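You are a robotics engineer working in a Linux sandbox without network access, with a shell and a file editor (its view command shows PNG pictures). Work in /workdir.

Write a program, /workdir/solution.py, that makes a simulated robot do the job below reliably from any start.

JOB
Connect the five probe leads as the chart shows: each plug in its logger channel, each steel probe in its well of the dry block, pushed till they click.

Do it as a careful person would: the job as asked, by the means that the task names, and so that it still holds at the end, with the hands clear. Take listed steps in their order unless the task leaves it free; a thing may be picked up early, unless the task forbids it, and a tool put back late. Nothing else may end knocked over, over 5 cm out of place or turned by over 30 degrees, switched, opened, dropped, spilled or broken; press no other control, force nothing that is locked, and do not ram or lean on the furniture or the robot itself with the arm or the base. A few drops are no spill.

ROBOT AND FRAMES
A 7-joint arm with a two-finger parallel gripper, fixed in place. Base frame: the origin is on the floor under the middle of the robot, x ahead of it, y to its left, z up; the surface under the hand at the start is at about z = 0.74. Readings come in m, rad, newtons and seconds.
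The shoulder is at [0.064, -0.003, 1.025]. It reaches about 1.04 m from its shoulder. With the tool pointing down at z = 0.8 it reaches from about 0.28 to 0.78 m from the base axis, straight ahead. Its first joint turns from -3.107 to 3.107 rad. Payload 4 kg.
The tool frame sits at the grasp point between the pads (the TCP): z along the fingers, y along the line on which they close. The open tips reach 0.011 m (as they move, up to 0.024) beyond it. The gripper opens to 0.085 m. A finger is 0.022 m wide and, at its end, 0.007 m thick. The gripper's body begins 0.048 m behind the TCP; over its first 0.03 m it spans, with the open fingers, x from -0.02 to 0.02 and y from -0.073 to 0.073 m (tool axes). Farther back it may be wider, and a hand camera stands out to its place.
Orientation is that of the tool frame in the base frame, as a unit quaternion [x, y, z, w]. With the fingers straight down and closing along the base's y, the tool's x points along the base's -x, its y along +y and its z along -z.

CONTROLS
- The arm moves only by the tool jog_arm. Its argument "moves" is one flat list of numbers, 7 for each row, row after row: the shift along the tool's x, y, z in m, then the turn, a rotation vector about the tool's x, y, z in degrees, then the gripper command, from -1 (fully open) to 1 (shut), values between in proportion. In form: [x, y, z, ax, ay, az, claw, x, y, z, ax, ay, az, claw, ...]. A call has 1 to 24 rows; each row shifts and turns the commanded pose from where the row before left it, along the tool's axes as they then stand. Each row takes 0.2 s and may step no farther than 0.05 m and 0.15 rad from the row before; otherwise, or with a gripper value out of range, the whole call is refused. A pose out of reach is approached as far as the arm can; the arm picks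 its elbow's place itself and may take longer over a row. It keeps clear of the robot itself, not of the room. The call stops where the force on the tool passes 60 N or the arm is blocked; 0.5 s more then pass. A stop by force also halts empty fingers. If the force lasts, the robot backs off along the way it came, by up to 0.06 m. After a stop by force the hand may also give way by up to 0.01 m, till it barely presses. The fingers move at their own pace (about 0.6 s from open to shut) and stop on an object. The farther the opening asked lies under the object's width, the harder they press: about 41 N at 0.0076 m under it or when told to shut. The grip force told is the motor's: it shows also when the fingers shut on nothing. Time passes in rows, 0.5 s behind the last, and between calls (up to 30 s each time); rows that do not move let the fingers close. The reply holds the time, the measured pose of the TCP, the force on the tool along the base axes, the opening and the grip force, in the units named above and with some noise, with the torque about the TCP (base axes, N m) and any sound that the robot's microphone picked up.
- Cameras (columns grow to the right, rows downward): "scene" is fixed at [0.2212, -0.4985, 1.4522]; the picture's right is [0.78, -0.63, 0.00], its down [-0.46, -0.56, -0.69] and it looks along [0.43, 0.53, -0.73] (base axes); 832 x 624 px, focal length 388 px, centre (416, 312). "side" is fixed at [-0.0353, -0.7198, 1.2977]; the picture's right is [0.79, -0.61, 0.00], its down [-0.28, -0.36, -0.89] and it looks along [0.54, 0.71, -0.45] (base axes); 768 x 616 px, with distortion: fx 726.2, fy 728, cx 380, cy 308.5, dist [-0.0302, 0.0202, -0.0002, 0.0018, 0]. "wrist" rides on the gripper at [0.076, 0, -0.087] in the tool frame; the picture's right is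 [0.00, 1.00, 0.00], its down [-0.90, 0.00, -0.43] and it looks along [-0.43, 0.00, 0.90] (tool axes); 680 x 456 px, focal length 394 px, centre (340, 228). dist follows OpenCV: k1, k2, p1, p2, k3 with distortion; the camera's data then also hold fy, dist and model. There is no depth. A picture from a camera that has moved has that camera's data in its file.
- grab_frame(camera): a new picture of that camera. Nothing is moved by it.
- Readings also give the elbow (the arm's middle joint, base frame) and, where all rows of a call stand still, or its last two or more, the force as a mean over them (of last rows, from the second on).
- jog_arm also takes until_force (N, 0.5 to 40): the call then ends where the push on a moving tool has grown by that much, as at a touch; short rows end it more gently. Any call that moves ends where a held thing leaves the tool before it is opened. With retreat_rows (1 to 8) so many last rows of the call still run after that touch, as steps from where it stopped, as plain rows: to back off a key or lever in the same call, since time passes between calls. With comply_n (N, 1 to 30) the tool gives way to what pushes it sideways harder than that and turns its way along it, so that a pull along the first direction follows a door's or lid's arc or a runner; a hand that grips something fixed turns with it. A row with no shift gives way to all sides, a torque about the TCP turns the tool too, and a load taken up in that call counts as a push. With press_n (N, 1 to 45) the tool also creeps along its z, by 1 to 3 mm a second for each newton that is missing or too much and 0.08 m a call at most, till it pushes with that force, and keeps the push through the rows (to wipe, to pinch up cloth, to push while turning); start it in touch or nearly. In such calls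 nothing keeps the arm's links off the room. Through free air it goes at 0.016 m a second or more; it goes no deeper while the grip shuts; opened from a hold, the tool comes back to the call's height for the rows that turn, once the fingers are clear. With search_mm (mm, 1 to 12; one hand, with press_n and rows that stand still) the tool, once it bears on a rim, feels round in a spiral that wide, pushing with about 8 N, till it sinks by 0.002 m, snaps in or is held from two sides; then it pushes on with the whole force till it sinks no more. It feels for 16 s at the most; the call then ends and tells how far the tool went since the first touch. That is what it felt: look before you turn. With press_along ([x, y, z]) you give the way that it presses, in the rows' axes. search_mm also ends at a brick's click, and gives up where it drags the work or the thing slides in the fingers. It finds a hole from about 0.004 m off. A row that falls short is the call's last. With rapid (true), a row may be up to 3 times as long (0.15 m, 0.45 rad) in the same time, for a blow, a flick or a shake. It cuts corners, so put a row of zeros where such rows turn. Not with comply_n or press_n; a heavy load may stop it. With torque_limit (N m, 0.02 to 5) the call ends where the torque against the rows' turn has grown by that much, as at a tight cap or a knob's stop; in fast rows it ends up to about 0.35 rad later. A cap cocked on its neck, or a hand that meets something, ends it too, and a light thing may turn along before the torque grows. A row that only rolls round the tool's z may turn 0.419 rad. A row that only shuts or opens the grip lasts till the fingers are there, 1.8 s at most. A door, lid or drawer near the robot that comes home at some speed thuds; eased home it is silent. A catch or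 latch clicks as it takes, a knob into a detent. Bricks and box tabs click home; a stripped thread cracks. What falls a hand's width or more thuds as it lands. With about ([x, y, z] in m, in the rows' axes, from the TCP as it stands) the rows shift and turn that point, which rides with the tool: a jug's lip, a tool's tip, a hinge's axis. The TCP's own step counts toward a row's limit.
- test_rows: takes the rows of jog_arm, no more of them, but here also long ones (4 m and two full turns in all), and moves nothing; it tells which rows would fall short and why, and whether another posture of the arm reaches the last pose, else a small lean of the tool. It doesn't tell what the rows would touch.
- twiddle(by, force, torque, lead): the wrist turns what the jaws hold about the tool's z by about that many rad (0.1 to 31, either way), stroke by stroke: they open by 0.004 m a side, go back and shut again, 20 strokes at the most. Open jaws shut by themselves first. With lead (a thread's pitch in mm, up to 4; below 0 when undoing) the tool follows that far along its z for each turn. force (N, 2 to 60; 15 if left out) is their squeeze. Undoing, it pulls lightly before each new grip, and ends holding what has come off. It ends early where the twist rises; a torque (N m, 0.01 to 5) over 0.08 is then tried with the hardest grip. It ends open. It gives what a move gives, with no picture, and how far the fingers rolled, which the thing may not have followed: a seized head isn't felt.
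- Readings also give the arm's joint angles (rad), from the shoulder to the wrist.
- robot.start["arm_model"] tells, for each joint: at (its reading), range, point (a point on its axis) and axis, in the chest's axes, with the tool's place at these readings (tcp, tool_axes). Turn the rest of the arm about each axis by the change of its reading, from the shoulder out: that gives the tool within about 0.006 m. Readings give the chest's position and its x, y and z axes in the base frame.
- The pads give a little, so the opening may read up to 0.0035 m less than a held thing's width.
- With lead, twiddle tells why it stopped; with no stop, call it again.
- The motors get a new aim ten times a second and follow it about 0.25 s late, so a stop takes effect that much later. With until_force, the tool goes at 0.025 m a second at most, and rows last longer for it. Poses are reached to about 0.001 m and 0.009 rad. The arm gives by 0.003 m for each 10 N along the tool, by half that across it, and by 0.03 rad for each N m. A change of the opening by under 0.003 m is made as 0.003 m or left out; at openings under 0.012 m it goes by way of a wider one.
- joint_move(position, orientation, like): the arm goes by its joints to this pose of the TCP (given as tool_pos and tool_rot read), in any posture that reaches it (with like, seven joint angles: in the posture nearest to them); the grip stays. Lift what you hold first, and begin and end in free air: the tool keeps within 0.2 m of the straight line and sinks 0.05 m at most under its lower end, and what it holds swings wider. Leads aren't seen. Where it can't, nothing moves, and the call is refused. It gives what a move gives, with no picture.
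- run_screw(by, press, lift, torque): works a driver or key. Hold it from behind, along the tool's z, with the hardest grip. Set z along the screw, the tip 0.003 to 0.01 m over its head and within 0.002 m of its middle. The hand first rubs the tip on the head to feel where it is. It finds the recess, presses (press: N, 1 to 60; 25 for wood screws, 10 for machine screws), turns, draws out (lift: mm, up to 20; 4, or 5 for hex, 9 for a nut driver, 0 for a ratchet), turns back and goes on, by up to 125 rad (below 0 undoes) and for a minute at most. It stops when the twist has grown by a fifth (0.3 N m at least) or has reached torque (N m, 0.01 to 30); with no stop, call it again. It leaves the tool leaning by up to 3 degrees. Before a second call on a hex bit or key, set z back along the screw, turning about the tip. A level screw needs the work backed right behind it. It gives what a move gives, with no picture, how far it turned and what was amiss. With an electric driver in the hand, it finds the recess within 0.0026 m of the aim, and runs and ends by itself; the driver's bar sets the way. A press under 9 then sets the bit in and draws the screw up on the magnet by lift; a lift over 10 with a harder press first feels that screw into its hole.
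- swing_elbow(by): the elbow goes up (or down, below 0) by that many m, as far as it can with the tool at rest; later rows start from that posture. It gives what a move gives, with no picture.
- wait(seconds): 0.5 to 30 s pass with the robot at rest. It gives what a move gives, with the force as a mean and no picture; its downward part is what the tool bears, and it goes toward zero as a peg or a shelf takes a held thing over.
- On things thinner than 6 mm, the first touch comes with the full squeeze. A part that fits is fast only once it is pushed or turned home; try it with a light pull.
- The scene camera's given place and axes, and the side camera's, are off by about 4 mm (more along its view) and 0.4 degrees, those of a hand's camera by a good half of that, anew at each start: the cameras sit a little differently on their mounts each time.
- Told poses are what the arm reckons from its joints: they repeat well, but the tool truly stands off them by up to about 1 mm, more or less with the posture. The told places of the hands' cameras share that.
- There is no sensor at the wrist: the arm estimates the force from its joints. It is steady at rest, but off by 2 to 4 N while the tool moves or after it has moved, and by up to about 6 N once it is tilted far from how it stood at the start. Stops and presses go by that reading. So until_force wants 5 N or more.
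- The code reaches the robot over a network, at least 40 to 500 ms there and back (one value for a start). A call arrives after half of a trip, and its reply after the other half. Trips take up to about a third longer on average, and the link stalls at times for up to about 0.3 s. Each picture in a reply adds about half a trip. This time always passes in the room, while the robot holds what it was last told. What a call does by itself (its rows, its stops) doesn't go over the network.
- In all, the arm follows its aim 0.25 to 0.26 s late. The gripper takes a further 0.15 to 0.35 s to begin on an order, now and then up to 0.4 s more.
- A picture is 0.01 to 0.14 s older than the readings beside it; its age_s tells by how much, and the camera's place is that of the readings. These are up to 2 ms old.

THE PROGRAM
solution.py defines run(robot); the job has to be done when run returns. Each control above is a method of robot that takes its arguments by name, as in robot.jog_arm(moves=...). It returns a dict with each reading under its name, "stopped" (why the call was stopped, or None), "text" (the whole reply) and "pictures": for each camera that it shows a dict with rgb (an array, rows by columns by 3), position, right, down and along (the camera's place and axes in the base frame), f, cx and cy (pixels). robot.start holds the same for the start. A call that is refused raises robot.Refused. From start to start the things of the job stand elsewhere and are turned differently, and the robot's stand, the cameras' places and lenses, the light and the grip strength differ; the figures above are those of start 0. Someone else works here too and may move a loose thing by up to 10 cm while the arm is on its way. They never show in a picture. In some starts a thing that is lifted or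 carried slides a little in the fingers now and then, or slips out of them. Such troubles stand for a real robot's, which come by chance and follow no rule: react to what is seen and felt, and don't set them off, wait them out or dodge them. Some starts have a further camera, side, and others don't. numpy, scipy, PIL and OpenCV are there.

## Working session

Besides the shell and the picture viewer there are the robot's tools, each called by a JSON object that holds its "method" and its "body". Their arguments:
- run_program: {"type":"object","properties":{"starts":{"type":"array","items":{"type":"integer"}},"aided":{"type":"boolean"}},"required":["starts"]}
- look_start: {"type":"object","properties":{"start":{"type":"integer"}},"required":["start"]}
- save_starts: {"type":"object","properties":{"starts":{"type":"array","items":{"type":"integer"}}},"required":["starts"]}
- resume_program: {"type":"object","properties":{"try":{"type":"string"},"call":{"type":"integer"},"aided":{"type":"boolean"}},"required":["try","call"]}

Start 0 reads:
time: 0.0
tool_pos: [0.3221, 0.3465, 1.0672]
tool_rot: [0.0, 1.0, 0.0, 0.0]
wrist_force: [0.0, 0.0, 0.0]
moment: [0.0, 0.0, 0.0]
opening: 0.0853
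finger_force: 0.1
joint angles: [0.923, 0.3, 0.005, 1.431, -0.002, 1.41, 2.222]
elbow: [0.1389, 0.0962, 1.4269]
chest position: [-0.0, -0.0, 1.0248]
chest axes: [[1.0, -0.0002, 0.0], [0.0002, 1.0, 0.0], [0.0, 0.0, 1.0]]
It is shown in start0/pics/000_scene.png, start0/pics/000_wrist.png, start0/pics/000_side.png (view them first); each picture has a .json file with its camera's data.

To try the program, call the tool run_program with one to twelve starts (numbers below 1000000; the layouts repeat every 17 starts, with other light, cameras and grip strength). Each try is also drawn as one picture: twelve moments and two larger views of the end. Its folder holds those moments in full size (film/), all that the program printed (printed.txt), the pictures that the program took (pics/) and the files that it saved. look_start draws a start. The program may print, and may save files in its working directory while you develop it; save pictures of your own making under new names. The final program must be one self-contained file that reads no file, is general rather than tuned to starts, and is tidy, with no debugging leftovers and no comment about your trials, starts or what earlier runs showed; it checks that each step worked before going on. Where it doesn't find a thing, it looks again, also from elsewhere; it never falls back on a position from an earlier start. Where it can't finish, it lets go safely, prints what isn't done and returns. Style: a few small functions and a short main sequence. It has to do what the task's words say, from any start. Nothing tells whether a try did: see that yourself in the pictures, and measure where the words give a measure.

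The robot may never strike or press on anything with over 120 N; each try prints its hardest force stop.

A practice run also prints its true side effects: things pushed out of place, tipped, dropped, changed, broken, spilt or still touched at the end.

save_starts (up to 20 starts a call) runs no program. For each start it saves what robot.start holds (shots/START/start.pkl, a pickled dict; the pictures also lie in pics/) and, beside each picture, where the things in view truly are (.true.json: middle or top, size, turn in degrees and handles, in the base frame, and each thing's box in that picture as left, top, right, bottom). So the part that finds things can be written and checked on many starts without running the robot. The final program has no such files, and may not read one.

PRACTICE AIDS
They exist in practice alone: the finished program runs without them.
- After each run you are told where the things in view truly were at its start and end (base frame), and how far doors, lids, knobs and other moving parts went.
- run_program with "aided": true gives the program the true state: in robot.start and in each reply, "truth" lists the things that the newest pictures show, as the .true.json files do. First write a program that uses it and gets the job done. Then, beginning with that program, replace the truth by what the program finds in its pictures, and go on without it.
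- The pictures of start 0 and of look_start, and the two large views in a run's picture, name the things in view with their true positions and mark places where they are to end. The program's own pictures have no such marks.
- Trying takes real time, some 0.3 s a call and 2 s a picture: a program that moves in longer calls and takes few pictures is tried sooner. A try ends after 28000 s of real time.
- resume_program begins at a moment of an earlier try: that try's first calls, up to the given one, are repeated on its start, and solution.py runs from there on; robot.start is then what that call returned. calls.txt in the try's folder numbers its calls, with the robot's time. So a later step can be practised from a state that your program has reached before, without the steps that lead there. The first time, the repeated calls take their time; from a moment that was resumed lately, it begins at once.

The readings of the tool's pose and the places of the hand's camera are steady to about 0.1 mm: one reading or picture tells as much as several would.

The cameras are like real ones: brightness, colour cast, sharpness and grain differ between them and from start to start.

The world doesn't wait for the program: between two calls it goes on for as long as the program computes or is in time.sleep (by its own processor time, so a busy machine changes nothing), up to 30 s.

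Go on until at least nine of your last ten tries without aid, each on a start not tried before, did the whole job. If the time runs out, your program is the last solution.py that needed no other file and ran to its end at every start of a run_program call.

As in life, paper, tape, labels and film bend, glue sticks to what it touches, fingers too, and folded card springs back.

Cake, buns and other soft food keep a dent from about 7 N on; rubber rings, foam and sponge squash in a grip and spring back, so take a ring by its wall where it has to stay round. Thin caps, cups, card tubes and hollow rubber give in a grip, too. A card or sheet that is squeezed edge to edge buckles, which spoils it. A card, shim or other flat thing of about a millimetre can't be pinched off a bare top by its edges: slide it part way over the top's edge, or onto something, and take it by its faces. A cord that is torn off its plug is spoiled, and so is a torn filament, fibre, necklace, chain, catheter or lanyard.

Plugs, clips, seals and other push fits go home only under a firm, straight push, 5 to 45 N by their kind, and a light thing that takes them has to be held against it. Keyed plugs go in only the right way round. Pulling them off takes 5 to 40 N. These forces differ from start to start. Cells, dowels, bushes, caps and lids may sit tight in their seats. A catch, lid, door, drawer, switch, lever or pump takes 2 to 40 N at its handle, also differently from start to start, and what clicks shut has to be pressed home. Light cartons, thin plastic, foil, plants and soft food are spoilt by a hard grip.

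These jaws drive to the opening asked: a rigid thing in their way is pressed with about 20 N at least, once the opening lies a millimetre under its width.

```bash
cd /workdir; ls -laR . | head -50; cat start0/pics/*.json; nproc; python3 -c "import cv2, scipy, numpy; print(cv2.__version__, scipy.__version__, numpy.__version__)"
```

```text
.:
total 16
drwxr-xr-x  4 agent agent 4096 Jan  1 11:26 .
drwxr-xr-x 22 root  root  4096 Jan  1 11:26 ..
drwxr-xr-x  2 agent agent 4096 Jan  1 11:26 pics
drwxr-xr-x  3 agent agent 4096 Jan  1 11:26 start0

./pics:
total 8
drwxr-xr-x 2 agent agent 4096 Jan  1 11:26 .
drwxr-xr-x 4 agent agent 4096 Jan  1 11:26 ..

./start0:
total 12
drwxr-xr-x 3 agent agent 4096 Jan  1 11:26 .
drwxr-xr-x 4 agent agent 4096 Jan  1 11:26 ..
drwxr-xr-x 2 agent agent 4096 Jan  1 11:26 pics

./start0/pics:
total 1952
drwxr-xr-x 2 agent agent   4096 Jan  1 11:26 .
drwxr-xr-x 3 agent agent   4096 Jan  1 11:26 ..
-rw-r--r-- 1 agent agent    199 Jan  1  1970 000_scene.json
-rw-r--r-- 1 agent agent 838553 Jan  1  1970 000_scene.png
-rw-r--r-- 1 agent agent    278 Jan  1  1970 000_side.json
-rw-r--r-- 1 agent agent 664858 Jan  1  1970 000_side.png
-rw-r--r-- 1 agent agent    197 Jan  1  1970 000_wrist.json
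-rw-r--r-- 1 agent agent 468645 Jan  1  1970 000_wrist.png
{"position": [0.2212, -0.4985, 1.4522], "right": [0.7754, -0.6315, 0.0], "down": [-0.4581, -0.5625, -0.6883], "along": [0.4346, 0.5337, -0.7254], "f": 387.6, "cx": 416.0, "cy": 312.0, "age_s": 0.037}{"position": [-0.0353, -0.7198, 1.2977], "right": [0.7921, -0.6104, 0.0], "down": [-0.2769, -0.3593, -0.8912], "along": [0.544, 0.7059, -0.4536], "f": 726.2, "cx": 380.0, "cy": 308.5, "fy": 728.0, "dist": [-0.0302, 0.0202, -0.0002, 0.0018, 0], "model": "radial", "age_s": 0.037}{"position": [0.2468, 0.3468, 1.1541], "right": [-0.0004, 1.0, -0.0007], "down": [0.9031, 0.0006, 0.4294], "along": [0.4294, -0.0005, -0.9031], "f": 393.8, "cx": 340.0, "cy": 228.0, "age_s": 0.034}2
4.12.0 1.16.1 2.3.5
```

View /workdir/start0/pics/000_scene.png

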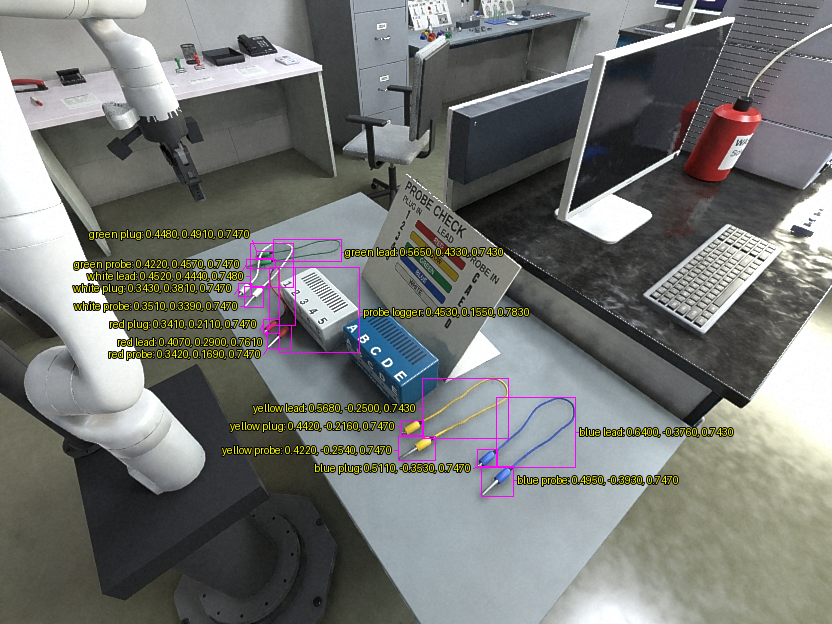

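View /workdir/start0/pics/000_wrist.png

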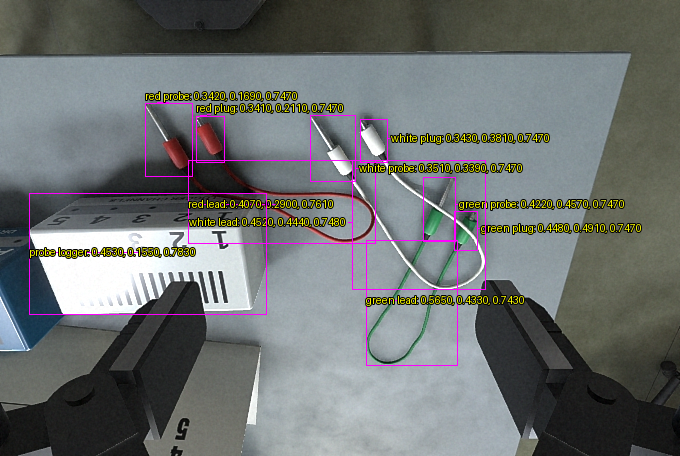

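View /workdir/start0/pics/000_side.png

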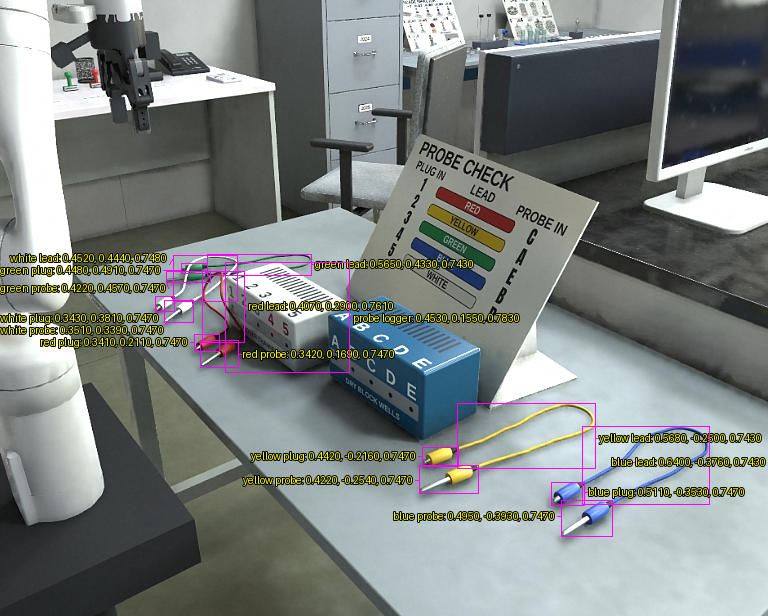

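{"method": "save_starts", "body": {"starts": [0,1,2,3,4,5,6,7,8,9,10,11,12,13,14,15,16]}}

```text
shots/0: start.pkl, pics/000_scene.true.json, pics/000_wrist.true.json, pics/000_side.true.json
shots/1: start.pkl, pics/000_scene.true.json, pics/000_wrist.true.json, pics/000_side.true.json
shots/2: start.pkl, pics/000_scene.true.json, pics/000_wrist.true.json, pics/000_side.true.json
shots/3: start.pkl, pics/000_scene.true.json, pics/000_wrist.true.json, pics/000_side.true.json
shots/4: start.pkl, pics/000_scene.true.json, pics/000_wrist.true.json, pics/000_side.true.json
shots/5: start.pkl, pics/000_scene.true.json, pics/000_wrist.true.json, pics/000_side.true.json
shots/6: start.pkl, pics/000_scene.true.json, pics/000_wrist.true.json, pics/000_side.true.json
shots/7: start.pkl, pics/000_scene.true.json, pics/000_wrist.true.json, pics/000_side.true.json
shots/8: start.pkl, pics/000_scene.true.json, pics/000_wrist.true.json, pics/000_side.true.json
shots/9: start.pkl, pics/000_scene.true.json, pics/000_wrist.true.json, pics/000_side.true.json
shots/10: start.pkl, pics/000_scene.true.json, pics/000_wrist.true.json, pics/000_side.true.json
shots/11: start.pkl, pics/000_scene.true.json, pics/000_wrist.true.json, pics/000_side.true.json
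shots/12: start.pkl, pics/000_scene.true.json, pics/000_wrist.true.json, pics/000_side.true.json
shots/13: start.pkl, pics/000_scene.true.json, pics/000_wrist.true.json, pics/000_side.true.json
shots/14: start.pkl, pics/000_scene.true.json, pics/000_wrist.true.json, pics/000_side.true.json
shots/15: start.pkl, pics/000_scene.true.json, pics/000_wrist.true.json, pics/000_side.true.json
shots/16: start.pkl, pics/000_scene.true.json, pics/000_wrist.true.json, pics/000_side.true.json
```

```bash
cd /workdir; ls -R shots/0 shots/1; cat shots/0/pics/000_scene.true.json; echo; python3 -c "
import pickle
s=pickle.load(open('shots/0/start.pkl','rb'))
for k,v in s.items():
    if k=='pictures':
        for c,p in v.items(): print(c,{a:(b if a!='rgb' else b.shape) for a,b in p.items()})
    else: print(k,v)
"
```

```text
shots/0:
pics
start.pkl

shots/0/pics:
000_scene.json
000_scene.png
000_scene.true.json
000_side.json
000_side.png
000_side.true.json
000_wrist.json
000_wrist.png
000_wrist.true.json

shots/1:
pics
start.pkl

shots/1/pics:
000_scene.json
000_scene.png
000_scene.true.json
000_side.json
000_side.png
000_side.true.json
000_wrist.json
000_wrist.png
000_wrist.true.json
{"time_s": 0.0, "things": [{"name": "red lead", "centre": [0.407, 0.29, 0.761], "corners": [[0.437, 0.373, 0.778], [0.42, 0.381, 0.755], [0.377, 0.183, 0.747], [0.381, 0.185, 0.747]], "top_z": 0.791, "box": [269, 267, 295, 325]}, {"name": "red plug", "centre": [0.341, 0.211, 0.747], "size": [0.014, 0.014, 0.05], "yaw": -68.0, "tilt": 90, "foot_top_z": [0.74, 0.754], "box": [263, 319, 279, 333]}, {"name": "red probe", "centre": [0.342, 0.169, 0.747], "size": [0.014, 0.014, 0.08], "yaw": -68.0, "tilt": 90, "foot_top_z": [0.74, 0.755], "box": [267, 325, 291, 348]}, {"name": "yellow lead", "centre": [0.568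, -0.25, 0.743], "corners": [[0.658, -0.239, 0.742], [0.464, -0.219, 0.747], [0.46, -0.259, 0.747], [0.649, -0.283, 0.742]], "top_z": 0.747, "box": [422, 378, 508, 438]}, {"name": "yellow plug", "centre": [0.442, -0.216, 0.747], "size": [0.014, 0.014, 0.05], "yaw": -96.0, "tilt": 90, "foot_top_z": [0.74, 0.755], "box": [401, 420, 423, 435]}, {"name": "yellow probe", "centre": [0.422, -0.254, 0.747], "size": [0.014, 0.014, 0.08], "yaw": -96.0, "tilt": 90, "foot_top_z": [0.74, 0.755], "box": [398, 436, 435, 460]}, {"name": "green lead", "centre": [0.565, 0.433, 0.743], "corners": [[0.654, 0.421, 0.742], [0.47, 0.484, 0.747], [0.458, 0.446, 0.747], [0.638, 0.386, 0.742]], "top_z": 0.747, "box": [273, 239, 341, 261]}, {"name": "green plug", "centre": [0.448, 0.491, 0.747], "size": [0.014, 0.014, 0.05], "yaw": -107.0, "tilt": 90, "foot_top_z": [0.74, 0.755], "box": [256, 251, 273, 258]}, {"name": "green probe", "centre": [0.422, 0.457, 0.747], "size": [0.014, 0.014, 0.08], "yaw": -107.0, "tilt": 90, "foot_top_z": [0.74, 0.755], "box": [246, 259, 275, 268]}, {"name": "blue lead", "centre": [0.64, -0.376, 0.743], "corners": [[0.73, -0.361, 0.742], [0.534, -0.354, 0.747], [0.533, -0.394, 0.747], [0.73, -0.393, 0.742]], "top_z": 0.747, "box": [496, 397, 575, 467]}, {"name": "blue plug", "centre": [0.511, -0.353, 0.747], "size": [0.014, 0.014, 0.05], "yaw": -91.0, "tilt": 90, "foot_top_z": [0.74, 0.755], "box": [477, 449, 497, 467]}, {"name": "blue probe", "centre": [0.495, -0.393, 0.747], "size": [0.014, 0.014, 0.08], "yaw": -91.0, "tilt": 90, "foot_top_z": [0.74, 0.755], "box": [481, 466, 513, 496]}, {"name": "white lead", "centre": [0.452, 0.444, 0.748], "corners": [[0.528, 0.474, 0.746], [0.493, 0.517, 0.75], [0.363, 0.393, 0.747], [0.384, 0.359, 0.747]], "top_z": 0.757, "box":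 [250, 243, 293, 287]}, {"name": "white plug", "centre": [0.343, 0.381, 0.747], "size": [0.014, 0.014, 0.05], "yaw": -58.0, "tilt": 90, "foot_top_z": [0.74, 0.755], "box": [238, 283, 251, 296]}, {"name": "white probe", "centre": [0.351, 0.339, 0.747], "size": [0.014, 0.014, 0.08], "yaw": -58.0, "tilt": 90, "foot_top_z": [0.74, 0.755], "box": [244, 286, 263, 307]}, {"name": "probe logger", "centre": [0.453, 0.155, 0.783], "size": [0.2, 0.1, 0.087], "yaw": -89.0, "tilt": 0, "foot_top_z": [0.74, 0.827], "box": [279, 267, 359, 352]}]}
stopped None
text time: 0.0
tool_pos: [0.3221, 0.3465, 1.0672]
tool_rot: [0.0, 1.0, 0.0, 0.0]
wrist_force: [0.0, 0.0, 0.0]
moment: [0.0, 0.0, 0.0]
opening: 0.0853
finger_force: 0.1
joint angles: [0.923, 0.3, 0.005, 1.431, -0.002, 1.41, 2.222]
elbow: [0.1389, 0.0962, 1.4269]
chest position: [-0.0, -0.0, 1.0248]
chest axes: [[1.0, -0.0002, 0.0], [0.0002, 1.0, 0.0], [0.0, 0.0, 1.0]]
time 0.0
tool_pos [0.3221, 0.3465, 1.0672]
tool_rot [0.0, 1.0, 0.0, 0.0]
wrist_force [0.0, 0.0, 0.0]
moment [0.0, 0.0, 0.0]
opening 0.0853
finger_force 0.1
joint angles [0.923, 0.3, 0.005, 1.431, -0.002, 1.41, 2.222]
elbow [0.1389, 0.0962, 1.4269]
chest position [-0.0, -0.0, 1.0248]
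chest axes [[1.0, -0.0002, 0.0], [0.0002, 1.0, 0.0], [0.0, 0.0, 1.0]]
scene {'position': array([ 0.2212, -0.4985,  1.4522]), 'right': array([ 0.7754, -0.6315,  0.    ]), 'down': array([-0.4581, -0.5625, -0.6883]), 'along': array([ 0.4346,  0.5337, -0.7254]), 'f': 387.6, 'cx': 416.0, 'cy': 312.0, 'age_s': 0.037, 'rgb': (624, 832, 3)}
wrist {'position': array([0.2468, 0.3468, 1.1541]), 'right': array([-4.e-04,  1.e+00, -7.e-04]), 'down': array([9.031e-01, 6.000e-04, 4.294e-01]), 'along': array([ 4.294e-01, -5.000e-04, -9.031e-01]), 'f': 393.8, 'cx': 340.0, 'cy': 228.0, 'age_s': 0.034, 'rgb': (456, 680, 3)}
side {'position': array([-0.0353, -0.7198,  1.2977]), 'right': array([ 0.7921, -0.6104,  0.    ]), 'down': array([-0.2769, -0.3593, -0.8912]), 'along': array([ 0.544 ,  0.7059, -0.4536]), 'f': 726.2, 'cx': 380.0, 'cy': 308.5, 'fy': 728.0, 'dist': array([-0.0302,  0.0202, -0.0002,  0.0018,  0.    ]), 'model': 'radial', 'age_s': 0.037, 'rgb': (616, 768, 3)}
arm_model {'at': [0.92363, 0.29932, 0.00454, 1.43134, -0.00105, 1.41075, 2.2218], 'range': [[-3.05433, 3.05433], [-2.19911, 2.19911], [-3.05433, 3.05433], [0.03491, 2.53073], [-3.05433, 3.05433], [-2.04204, 2.04204], [-3.05433, 3.05433]], 'point': [[0.06, 0.0, -0.1284], [0.0643, -0.0032, 0.0], [0.1068, 0.0424, 0.201], [0.1391, 0.0958, 0.402], [0.2588, 0.2633, 0.3688], [0.3221, 0.3465, 0.352], [0.322, 0.3466, 0.1845]], 'axis': [[0.0, 0.0, 1.0], [-0.7978, 0.6029, 0.0], [-0.1778, -0.2353, -0.9555], [-0.7952, 0.6063, -0.0013], [-0.5988, -0.7849, 0.1592], [-0.7951, 0.6065, -0.0002], [-0.0002, 0.0, 1.0]], 'slides': [False, False, False, False, False, False, False], 'tcp': [0.3221, 0.3466, 0.0425], 'tool_axes': [[-1.0, 0.0006, -0.0002], [0.0006, 1.0, 0.0], [0.0002, 0.0, -1.0]]}
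```

```bash
cd /workdir; mkdir -p v; cat > ov.py <<'E'
import pickle,json,numpy as np,cv2
ims=[];iw=[]
for i in range(17):
    s=pickle.load(open(f'shots/{i}/start.pkl','rb'))
    print(i,s['tool_pos'],s['tool_rot'],s['chest position'],s['joint angles'],{c:(np.round(p['position'],2).tolist(),p['rgb'].shape,p['f']) for c,p in s['pictures'].items()})
    T={}
    for c in s['pictures']:
        for t in json.load(open(f'shots/{i}/pics/000_{c}.true.json'))['things']: T[t['name']]=t
    for n,t in T.items():
        if 'lead' not in n: print('    ',n,t['centre'],t['size'],t['yaw'],t['tilt'])
    ims.append(cv2.resize(s['pictures']['scene']['rgb'],(832,624))[...,::-1])
    iw.append(cv2.resize(s['pictures']['wrist']['rgb'],(680,456))[...,::-1])
ims+= [ims[0]*0]*3; iw+=[iw[0]*0]*3
for k in range(5):
    cv2.imwrite(f'v/sc{k}.png',np.vstack([np.hstack(ims[4*k:4*k+2]),np.hstack(ims[4*k+2:4*k+4])]))
    cv2.imwrite(f'v/wr{k}.png',np.vstack([np.hstack(iw[4*k:4*k+2]),np.hstack(iw[4*k+2:4*k+4])]))
E
python3 ov.py
```

```text
0 [0.3221, 0.3465, 1.0672] [0.0, 1.0, 0.0, 0.0] [-0.0, -0.0, 1.0248] [0.923, 0.3, 0.005, 1.431, -0.002, 1.41, 2.222] {'scene': ([0.22, -0.5, 1.45], (624, 832, 3), 387.6), 'wrist': ([0.25, 0.35, 1.15], (456, 680, 3), 393.8), 'side': ([-0.04, -0.72, 1.3], (616, 768, 3), 726.2)}
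     red plug [0.341, 0.211, 0.747] [0.014, 0.014, 0.05] -68.0 90
     red probe [0.342, 0.169, 0.747] [0.014, 0.014, 0.08] -68.0 90
     yellow plug [0.442, -0.216, 0.747] [0.014, 0.014, 0.05] -96.0 90
     yellow probe [0.422, -0.254, 0.747] [0.014, 0.014, 0.08] -96.0 90
     green plug [0.448, 0.491, 0.747] [0.014, 0.014, 0.05] -107.0 90
     green probe [0.422, 0.457, 0.747] [0.014, 0.014, 0.08] -107.0 90
     blue plug [0.511, -0.353, 0.747] [0.014, 0.014, 0.05] -91.0 90
     blue probe [0.495, -0.393, 0.747] [0.014, 0.014, 0.08] -91.0 90
     white plug [0.343, 0.381, 0.747] [0.014, 0.014, 0.05] -58.0 90
     white probe [0.351, 0.339, 0.747] [0.014, 0.014, 0.08] -58.0 90
     probe logger [0.453, 0.155, 0.783] [0.2, 0.1, 0.087] -89.0 0
1 [0.4179, 0.3472, 1.0739] [0.0, 1.0, 0.0, 0.0] [-0.0, 0.0001, 1.0247] [0.754, 0.456, -0.023, 1.178, 0.009, 1.508, 2.368] {'scene': ([0.4, -0.5, 1.45], (624, 832, 3), 401.7), 'wrist': ([0.34, 0.35, 1.16], (456, 680, 3), 393.8), 'side': ([0.51, -0.55, 1.26], (616, 768, 3), 670.0)}
     red plug [0.246, 0.406, 0.747] [0.014, 0.014, 0.05] -20.0 90
     red probe [0.278, 0.377, 0.747] [0.014, 0.014, 0.08] -20.0 90
     yellow plug [0.496, 0.177, 0.747] [0.014, 0.014, 0.05] -77.0 90
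     yellow probe [0.49, 0.135, 0.747] [0.014, 0.014, 0.08] -77.0 90
     green plug [0.099, 0.672, 0.747] [0.014, 0.014, 0.05] -65.0 90
     green probe [0.104, 0.628, 0.747] [0.014, 0.014, 0.08] -62.0 90
     blue plug [0.671, 0.039, 0.747] [0.014, 0.014, 0.05] -63.0 90
     blue probe [0.675, -0.003, 0.747] [0.014, 0.014, 0.08] -63.0 90
     white plug [0.15, 0.586, 0.747] [0.014, 0.014, 0.05] -39.0 90
     white probe [0.168, 0.542, 0.747] [0.014, 0.014, 0.08] -42.0 90
     probe logger [0.376, 0.446, 0.783] [0.2, 0.1, 0.087] -40.0 0
2 [0.3938, 0.1436, 1.0609] [0.0, 1.0, 0.0, 0.001] [-0.0002, -0.0002, 1.0247] [-0.36, 0.243, -0.955, 1.641, 0.202, 1.36, 2.519] {'scene': ([0.05, -0.65, 1.29], (624, 832, 3), 379.4), 'wrist': ([0.32, 0.14, 1.15], (456, 680, 3), 393.8), 'side': ([-0.28, -1.42, 1.64], (616, 768, 3), 791.1)}
     red plug [0.477, 0.226, 0.747] [0.014, 0.014, 0.05] -104.0 90
     red probe [0.452, 0.19, 0.747] [0.014, 0.014, 0.08] -104.0 90
     yellow plug [0.381, -0.338, 0.747] [0.014, 0.014, 0.05] -102.0 90
     yellow probe [0.358, -0.374, 0.747] [0.014, 0.014, 0.08] -102.0 90
     green plug [0.348, 0.362, 0.747] [0.014, 0.014, 0.05] -60.0 90
     green probe [0.355, 0.32, 0.747] [0.014, 0.014, 0.08] -60.0 90
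     blue plug [0.57, -0.431, 0.747] [0.014, 0.014, 0.05] -103.0 90
     blue probe [0.547, -0.467, 0.747] [0.014, 0.014, 0.08] -103.0 90
     white plug [0.364, 0.239, 0.747] [0.014, 0.014, 0.05] -100.0 90
     white probe [0.341, 0.203, 0.747] [0.014, 0.014, 0.08] -100.0 90
     probe logger [0.515, 0.039, 0.783] [0.2, 0.1, 0.087] -102.0 0
3 [0.2118, 0.4251, 1.0525] [-0.001, 1.0, 0.001, 0.0] [-0.0001, -0.0, 1.0248] [1.215, 0.346, -0.014, 1.414, 0.005, 1.382, 1.915] {'scene': ([0.22, -0.65, 1.29], (624, 832, 3), 324.5), 'wrist': ([0.14, 0.42, 1.14], (456, 680, 3), 393.8), 'side': ([0.72, -0.85, 1.42], (616, 768, 3), 791.1)}
     red plug [0.29, 0.352, 0.747] [0.014, 0.014, 0.05] -57.0 90
     red probe [0.299, 0.311, 0.747] [0.014, 0.014, 0.08] -57.0 90
     yellow plug [0.73, 0.206, 0.747] [0.014, 0.014, 0.05] -57.0 90
     yellow probe [0.739, 0.164, 0.747] [0.014, 0.014, 0.08] -57.0 90
     green plug [0.16, 0.451, 0.747] [0.014, 0.014, 0.05] -46.0 90
     green probe [0.177, 0.411, 0.747] [0.014, 0.014, 0.08] -46.0 90
     blue plug [0.777, 0.126, 0.747] [0.014, 0.014, 0.05] -67.0 90
     blue probe [0.778, 0.083, 0.747] [0.014, 0.014, 0.08] -67.0 90
     white plug [0.165, 0.581, 0.747] [0.014, 0.014, 0.05] -14.0 90
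     white probe [0.2, 0.556, 0.747] [0.014, 0.014, 0.08] -14.0 90
     probe logger [0.44, 0.438, 0.783] [0.2, 0.1, 0.087] -47.0 0
4 [0.4452, 0.1166, 1.0257] [0.001, 1.0, 0.0, 0.001] [-0.0, 0.0001, 1.0246] [-0.449, 0.442, -1.087, 1.614, 0.401, 1.33, 2.445] {'scene': ([0.22, -0.65, 1.45], (624, 832, 3), 392.0), 'wrist': ([0.37, 0.12, 1.11], (456, 680, 3), 393.8), 'side': ([0.06, -0.87, 1.19], (616, 768, 3), 704.3)}
     red plug [0.363, 0.193, 0.747] [0.014, 0.014, 0.05] -80.0 90
     red probe [0.355, 0.151, 0.747] [0.014, 0.014, 0.08] -80.0 90
     yellow plug [0.371, -0.357, 0.747] [0.014, 0.014, 0.05] -84.0 90
     yellow probe [0.36, -0.399, 0.747] [0.014, 0.014, 0.08] -84.0 90
     green plug [0.471, 0.405, 0.747] [0.014, 0.014, 0.05] -78.0 90
     green probe [0.464, 0.363, 0.747] [0.014, 0.014, 0.08] -78.0 89
     blue plug [0.528, -0.44, 0.747] [0.014, 0.014, 0.05] -93.0 90
     blue probe [0.511, -0.48, 0.747] [0.014, 0.014, 0.08] -93.0 90
     white plug [0.33, 0.31, 0.747] [0.014, 0.014, 0.05] -66.0 90
     white probe [0.333, 0.268, 0.747] [0.014, 0.014, 0.08] -66.0 90
     probe logger [0.511, 0.057, 0.783] [0.2, 0.1, 0.087] -83.0 0
5 [0.4246, -0.1782, 1.1131] [0.0, 1.0, -0.001, 0.0] [-0.0, 0.0, 1.0249] [-0.148, 0.222, 0.407, 1.403, -0.086, 1.534, -2.594] {'scene': ([0.22, 0.5, 1.45], (624, 832, 3), 348.1), 'wrist': ([0.35, -0.18, 1.2], (456, 680, 3), 393.8), 'side': ([0.22, -0.83, 1.25], (616, 768, 3), 666.5)}
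     red plug [0.346, 0.162, 0.747] [0.014, 0.014, 0.05] -83.0 90
     red probe [0.335, 0.121, 0.747] [0.014, 0.014, 0.08] -83.0 90
     yellow plug [0.351, -0.165, 0.747] [0.014, 0.014, 0.05] -107.0 90
     yellow probe [0.325, -0.198, 0.747] [0.014, 0.014, 0.08] -107.0 90
     green plug [0.326, 0.373, 0.747] [0.014, 0.014, 0.05] -64.0 90
     green probe [0.329, 0.33, 0.747] [0.014, 0.014, 0.08] -64.0 90
     blue plug [0.324, -0.334, 0.747] [0.014, 0.014, 0.05] -70.0 90
     blue probe [0.323, -0.377, 0.747] [0.014, 0.014, 0.08] -70.0 90
     white plug [0.557, 0.366, 0.747] [0.014, 0.014, 0.05] -109.0 90
     white probe [0.53, 0.333, 0.747] [0.014, 0.014, 0.08] -109.0 90
     dry block [0.525, -0.13, 0.791] [0.2, 0.1, 0.102] -90.0 0
6 [0.0975, 0.449, 1.0489] [-0.001, 1.0, 0.001, 0.001] [0.0001, 0.0002, 1.0249] [1.449, 0.346, -0.054, 1.426, 0.021, 1.368, 1.639] {'scene': ([0.22, -0.5, 1.29], (624, 832, 3), 376.5), 'wrist': ([0.02, 0.45, 1.14], (456, 680, 3), 393.8), 'side': ([0.83, -0.54, 1.32], (616, 768, 3), 656.2)}
     red plug [0.272, 0.346, 0.747] [0.014, 0.014, 0.05] -63.0 90
     red probe [0.277, 0.303, 0.747] [0.014, 0.014, 0.08] -63.0 90
     yellow plug [0.595, -0.012, 0.747] [0.014, 0.014, 0.05] -48.0 90
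     yellow probe [0.61, -0.052, 0.747] [0.014, 0.014, 0.08] -48.0 90
     green plug [0.222, 0.628, 0.747] [0.014, 0.014, 0.05] -82.0 90
     green probe [0.218, 0.588, 0.747] [0.014, 0.014, 0.08] -78.0 90
     blue plug [0.788, 0.036, 0.747] [0.014, 0.014, 0.05] -65.0 90
     blue probe [0.791, -0.007, 0.747] [0.014, 0.014, 0.08] -65.0 90
     white plug [0.204, 0.472, 0.747] [0.014, 0.014, 0.05] -44.0 90
     white probe [0.222, 0.433, 0.747] [0.014, 0.014, 0.08] -44.0 90
7 [0.0447, 0.458, 1.0585] [0.0, 1.0, 0.001, -0.001] [-0.0001, -0.0002, 1.0249] [1.627, 0.358, 0.038, 1.377, -0.016, 1.407, 1.553] {'scene': ([0.4, 0.5, 1.45], (624, 832, 3), 352.1), 'wrist': ([-0.03, 0.46, 1.15], (456, 680, 3), 393.8), 'side': ([-0.54, 0.56, 1.15], (616, 768, 3), 744.8)}
     red plug [0.184, 0.579, 0.747] [0.014, 0.014, 0.05] -56.0 90
     red probe [0.194, 0.537, 0.747] [0.014, 0.014, 0.08] -56.0 90
     yellow plug [0.424, 0.153, 0.747] [0.014, 0.014, 0.05] -59.0 90
     yellow probe [0.432, 0.111, 0.747] [0.014, 0.014, 0.08] -59.0 90
     green plug [0.002, 0.621, 0.747] [0.014, 0.014, 0.05] -67.0 90
     green probe [0.003, 0.578, 0.747] [0.014, 0.014, 0.08] -67.0 90
     blue plug [0.596, 0.055, 0.747] [0.014, 0.014, 0.05] -38.0 90
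     blue probe [0.618, 0.018, 0.747] [0.014, 0.014, 0.08] -38.0 90
     white plug [0.09, 0.525, 0.747] [0.014, 0.014, 0.05] -62.0 90
     white probe [0.095, 0.483, 0.747] [0.014, 0.014, 0.08] -62.0 90
     probe logger [0.288, 0.43, 0.783] [0.2, 0.1, 0.087] -19.0 0
8 [0.4785, 0.0178, 1.0949] [0.0, 1.0, -0.001, 0.0] [-0.0001, -0.0001, 1.0247] [-0.738, 0.586, -1.407, 1.379, 0.581, 1.641, 2.55] {'scene': ([0.4, -0.65, 1.45], (624, 832, 3), 359.6), 'wrist': ([0.4, 0.02, 1.18], (456, 680, 3), 393.8), 'side': ([0.75, -0.58, 1.3], (616, 768, 3), 660.2)}
     red plug [0.223, 0.366, 0.747] [0.014, 0.014, 0.05] -56.0 90
     red probe [0.233, 0.324, 0.747] [0.014, 0.014, 0.08] -56.0 90
     yellow plug [0.669, 0.059, 0.747] [0.014, 0.014, 0.05] -49.0 90
     yellow probe [0.684, 0.019, 0.747] [0.014, 0.014, 0.08] -49.0 90
     green plug [0.175, 0.643, 0.747] [0.014, 0.014, 0.05] -52.0 90
     green probe [0.188, 0.602, 0.747] [0.014, 0.014, 0.08] -52.0 90
     blue plug [0.655, -0.087, 0.747] [0.014, 0.014, 0.05] -7.0 90
     blue probe [0.693, -0.108, 0.747] [0.014, 0.014, 0.08] -7.0 90
     white plug [0.196, 0.5, 0.747] [0.014, 0.014, 0.05] -70.0 90
     white probe [0.196, 0.457, 0.747] [0.014, 0.014, 0.08] -70.0 90
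     dry block [0.57, 0.164, 0.791] [0.2, 0.1, 0.102] -67.0 0
9 [0.0907, 0.4508, 1.0323] [0.0, 1.0, 0.0, 0.0] [-0.0001, -0.0, 1.0248] [1.461, 0.36, -0.058, 1.461, 0.021, 1.323, 1.623] {'scene': ([0.22, 0.5, 1.45], (624, 832, 3), 278.8), 'wrist': ([0.02, 0.45, 1.12], (456, 680, 3), 393.8), 'side': ([-0.46, 0.59, 1.26], (616, 768, 3), 650.5)}
     red plug [0.183, 0.397, 0.747] [0.014, 0.014, 0.05] -12.0 90
     red probe [0.219, 0.374, 0.747] [0.014, 0.014, 0.08] -12.0 90
     yellow plug [0.467, 0.147, 0.747] [0.014, 0.014, 0.05] -32.0 90
     yellow probe [0.493, 0.112, 0.747] [0.014, 0.014, 0.08] -32.0 90
     green plug [0.034, 0.623, 0.747] [0.014, 0.014, 0.05] -32.0 90
     green probe [0.06, 0.589, 0.747] [0.014, 0.014, 0.08] -32.0 90
     blue plug [0.676, 0.126, 0.747] [0.014, 0.014, 0.05] -32.0 90
     blue probe [0.702, 0.092, 0.747] [0.014, 0.014, 0.08] -32.0 90
     white plug [0.194, 0.702, 0.747] [0.014, 0.014, 0.05] -62.0 90
     white probe [0.199, 0.659, 0.747] [0.014, 0.014, 0.08] -62.0 90
     probe logger [0.352, 0.494, 0.783] [0.2, 0.1, 0.087] -44.0 0
10 [0.4587, 0.2921, 1.0484] [0.001, 1.0, 0.001, 0.001] [0.0001, 0.0, 1.0248] [0.525, 0.459, -0.175, 1.264, 0.077, 1.426, 2.449] {'scene': ([0.22, -0.5, 1.45], (624, 832, 3), 316.2), 'wrist': ([0.38, 0.29, 1.14], (456, 680, 3), 393.8), 'side': ([-0.04, -0.82, 1.13], (616, 768, 3), 740.3)}
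     red plug [0.38, 0.175, 0.747] [0.014, 0.014, 0.05] -67.0 90
     red probe [0.381, 0.132, 0.747] [0.014, 0.014, 0.08] -67.0 90
     yellow plug [0.368, -0.315, 0.747] [0.014, 0.014, 0.05] -114.0 90
     yellow probe [0.338, -0.345, 0.747] [0.014, 0.014, 0.08] -114.0 90
     green plug [0.34, 0.405, 0.747] [0.014, 0.014, 0.05] -73.0 90
     green probe [0.337, 0.362, 0.747] [0.014, 0.014, 0.08] -73.0 90
     blue plug [0.507, -0.408, 0.748] [0.014, 0.014, 0.05] -103.0 89
     blue probe [0.483, -0.443, 0.747] [0.014, 0.014, 0.08] -103.0 90
     white plug [0.498, 0.322, 0.747] [0.014, 0.014, 0.05] -78.0 90
     white probe [0.492, 0.28, 0.747] [0.014, 0.014, 0.08] -78.0 90
     probe logger [0.496, 0.056, 0.783] [0.2, 0.1, 0.087] -92.0 0
11 [0.4294, -0.3327, 1.0657] [-0.002, 1.0, -0.001, 0.0] [0.0, 0.0002, 1.0248] [-0.513, 0.461, 0.375, 1.218, -0.164, 1.492, -2.272] {'scene': ([0.05, 0.5, 1.29], (624, 832, 3), 422.5), 'wrist': ([0.35, -0.33, 1.15], (456, 680, 3), 393.8), 'side': ([-0.82, -1.5, 1.38], (616, 768, 3), 791.1)}
     red plug [0.709, 0.288, 0.747] [0.014, 0.014, 0.05] -107.0 90
     red probe [0.683, 0.254, 0.747] [0.014, 0.014, 0.08] -107.0 90
     yellow plug [0.669, -0.268, 0.747] [0.014, 0.014, 0.05] -92.0 90
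     yellow probe [0.652, -0.307, 0.747] [0.014, 0.014, 0.08] -92.0 90
     green plug [0.644, 0.464, 0.747] [0.014, 0.014, 0.05] -94.0 90
     green probe [0.625, 0.425, 0.747] [0.014, 0.014, 0.08] -94.0 90
     blue plug [0.459, -0.23, 0.747] [0.014, 0.014, 0.05] -54.0 90
     blue probe [0.471, -0.271, 0.747] [0.014, 0.014, 0.08] -54.0 90
     white plug [0.562, 0.38, 0.747] [0.014, 0.014, 0.05] -70.0 90
     white probe [0.562, 0.337, 0.747] [0.014, 0.014, 0.08] -70.0 90
     dry block [0.666, -0.137, 0.791] [0.2, 0.1, 0.102] -83.0 0
12 [0.342, 0.3398, 1.0845] [-0.001, 1.0, -0.001, 0.0] [-0.0001, -0.0, 1.0247] [0.888, 0.311, 0.019, 1.36, -0.005, 1.471, 2.274] {'scene': ([0.05, 0.5, 1.29], (624, 832, 3), 278.8), 'wrist': ([0.27, 0.34, 1.17], (456, 680, 3), 393.8), 'side': ([-0.42, 0.59, 1.28], (616, 768, 3), 685.5)}
     red plug [0.235, 0.45, 0.747] [0.014, 0.014, 0.05] -49.0 90
     red probe [0.25, 0.41, 0.747] [0.014, 0.014, 0.08] -49.0 90
     yellow plug [0.541, 0.105, 0.747] [0.014, 0.014, 0.05] -60.0 90
     yellow probe [0.547, 0.063, 0.747] [0.014, 0.014, 0.08] -60.0 90
     green plug [0.112, 0.663, 0.747] [0.014, 0.014, 0.05] -39.0 90
     green probe [0.133, 0.625, 0.747] [0.014, 0.014, 0.08] -39.0 90
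     blue plug [0.643, 0.103, 0.747] [0.014, 0.014, 0.05] -47.0 90
     blue probe [0.662, 0.061, 0.747] [0.014, 0.014, 0.08] -42.0 90
     white plug [0.255, 0.676, 0.747] [0.014, 0.014, 0.05] -64.0 90
     white probe [0.259, 0.633, 0.747] [0.014, 0.014, 0.08] -64.0 90
     probe logger [0.383, 0.436, 0.783] [0.2, 0.1, 0.087] -46.0 0
13 [0.3265, -0.3241, 1.0441] [0.0, 1.0, 0.0, 0.0] [0.0002, 0.0, 1.0248] [-0.867, 0.274, 0.024, 1.541, -0.007, 1.326, -2.25] {'scene': ([0.05, -0.5, 1.45], (624, 832, 3), 402.2), 'wrist': ([0.25, -0.32, 1.13], (456, 680, 3), 393.8), 'side': ([-0.12, 0.64, 1.16], (616, 768, 3), 685.8)}
     red plug [0.349, 0.092, 0.747] [0.014, 0.014, 0.05] -65.0 90
     red probe [0.352, 0.049, 0.747] [0.014, 0.014, 0.08] -65.0 90
     yellow plug [0.379, -0.28, 0.747] [0.014, 0.014, 0.05] -79.0 90
     yellow probe [0.372, -0.322, 0.747] [0.014, 0.014, 0.08] -79.0 90
     green plug [0.359, 0.355, 0.747] [0.014, 0.014, 0.05] -92.0 90
     green probe [0.342, 0.316, 0.747] [0.014, 0.014, 0.08] -92.0 90
     blue plug [0.351, -0.38, 0.747] [0.014, 0.014, 0.05] -90.0 90
     blue probe [0.336, -0.42, 0.747] [0.014, 0.014, 0.08] -90.0 90
     white plug [0.366, 0.218, 0.747] [0.014, 0.014, 0.05] -125.0 90
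     white probe [0.331, 0.194, 0.747] [0.014, 0.014, 0.08] -125.0 90
     dry block [0.513, -0.229, 0.791] [0.2, 0.1, 0.102] -81.0 0
14 [0.4596, -0.0107, 1.0308] [0.0, 1.0, 0.001, 0.001] [-0.0002, 0.0, 1.0249] [2.224, -0.908, 1.307, 1.662, 0.878, 1.719, 2.253] {'scene': ([0.05, 0.5, 1.45], (624, 832, 3), 373.5), 'wrist': ([0.38, -0.01, 1.12], (456, 680, 3), 393.8), 'side': ([-0.05, -0.62, 1.21], (616, 768, 3), 628.4)}
     red plug [0.491, 0.23, 0.747] [0.014, 0.014, 0.05] -90.0 90
     red probe [0.476, 0.19, 0.747] [0.014, 0.014, 0.08] -90.0 90
     yellow plug [0.563, -0.328, 0.747] [0.014, 0.014, 0.05] -98.0 90
     yellow probe [0.542, -0.366, 0.747] [0.014, 0.014, 0.08] -98.0 90
     green plug [0.55, 0.386, 0.747] [0.014, 0.014, 0.05] -102.0 90
     green probe [0.537, 0.348, 0.747] [0.014, 0.014, 0.08] -97.0 90
     blue plug [0.449, -0.275, 0.747] [0.014, 0.014, 0.05] -74.0 90
     blue probe [0.445, -0.318, 0.747] [0.014, 0.014, 0.08] -74.0 90
     white plug [0.619, 0.296, 0.747] [0.014, 0.014, 0.05] -83.0 90
     white probe [0.571, 0.264, 0.747] [0.014, 0.014, 0.08] -90.0 90
     probe logger [0.573, 0.053, 0.783] [0.2, 0.1, 0.087] -87.0 0
15 [0.4481, -0.1036, 1.037] [0.0, 1.0, 0.0, 0.0] [0.0, -0.0001, 1.0247] [0.229, 0.262, 0.639, 1.628, -0.159, 1.306, -2.705] {'scene': ([0.05, -0.5, 1.29], (624, 832, 3), 395.9), 'wrist': ([0.37, -0.1, 1.12], (456, 680, 3), 393.8), 'side': ([0.05, -1.17, 1.41], (616, 768, 3), 791.1)}
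     red plug [0.432, 0.206, 0.747] [0.014, 0.014, 0.05] -118.0 90
     red probe [0.4, 0.177, 0.747] [0.014, 0.014, 0.08] -118.0 90
     yellow plug [0.363, -0.319, 0.747] [0.014, 0.014, 0.05] -74.0 90
     yellow probe [0.36, -0.362, 0.747] [0.014, 0.014, 0.08] -74.0 90
     green plug [0.484, 0.398, 0.747] [0.014, 0.014, 0.05] -82.0 90
     green probe [0.475, 0.356, 0.747] [0.014, 0.014, 0.08] -82.0 90
     blue plug [0.527, -0.403, 0.747] [0.014, 0.014, 0.05] -108.0 90
     blue probe [0.5, -0.437, 0.747] [0.014, 0.014, 0.08] -108.0 90
     white plug [0.499, 0.296, 0.747] [0.014, 0.014, 0.05] -97.0 90
     white probe [0.479, 0.258, 0.747] [0.014, 0.014, 0.08] -97.0 90
     dry block [0.468, -0.178, 0.791] [0.2, 0.1, 0.102] -97.0 0
16 [0.1457, 0.448, 1.0199] [0.001, 1.0, 0.001, 0.0] [-0.0002, 0.0, 1.0249] [1.344, 0.375, -0.051, 1.477, 0.019, 1.29, 1.744] {'scene': ([0.4, 0.5, 1.45], (624, 832, 3), 293.5), 'wrist': ([0.07, 0.45, 1.11], (456, 680, 3), 393.8), 'side': ([-0.82, 0.42, 1.44], (616, 768, 3), 791.1)}
     red plug [0.208, 0.463, 0.747] [0.014, 0.014, 0.05] -38.0 90
     red probe [0.231, 0.426, 0.747] [0.014, 0.014, 0.08] -38.0 90
     yellow plug [0.54, 0.172, 0.747] [0.014, 0.014, 0.05] -30.0 90
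     yellow probe [0.567, 0.139, 0.747] [0.014, 0.014, 0.08] -30.0 90
     green plug [0.149, 0.787, 0.747] [0.014, 0.014, 0.05] -74.0 90
     green probe [0.145, 0.744, 0.747] [0.014, 0.014, 0.08] -74.0 90
     blue plug [0.635, 0.075, 0.747] [0.014, 0.014, 0.05] -66.0 90
     blue probe [0.638, 0.032, 0.747] [0.014, 0.014, 0.08] -66.0 90
     white plug [0.156, 0.563, 0.747] [0.014, 0.014, 0.05] -48.0 90
     white probe [0.172, 0.523, 0.747] [0.014, 0.014, 0.08] -48.0 90
     probe logger [0.345, 0.486, 0.783] [0.2, 0.1, 0.087] -41.0 0
```

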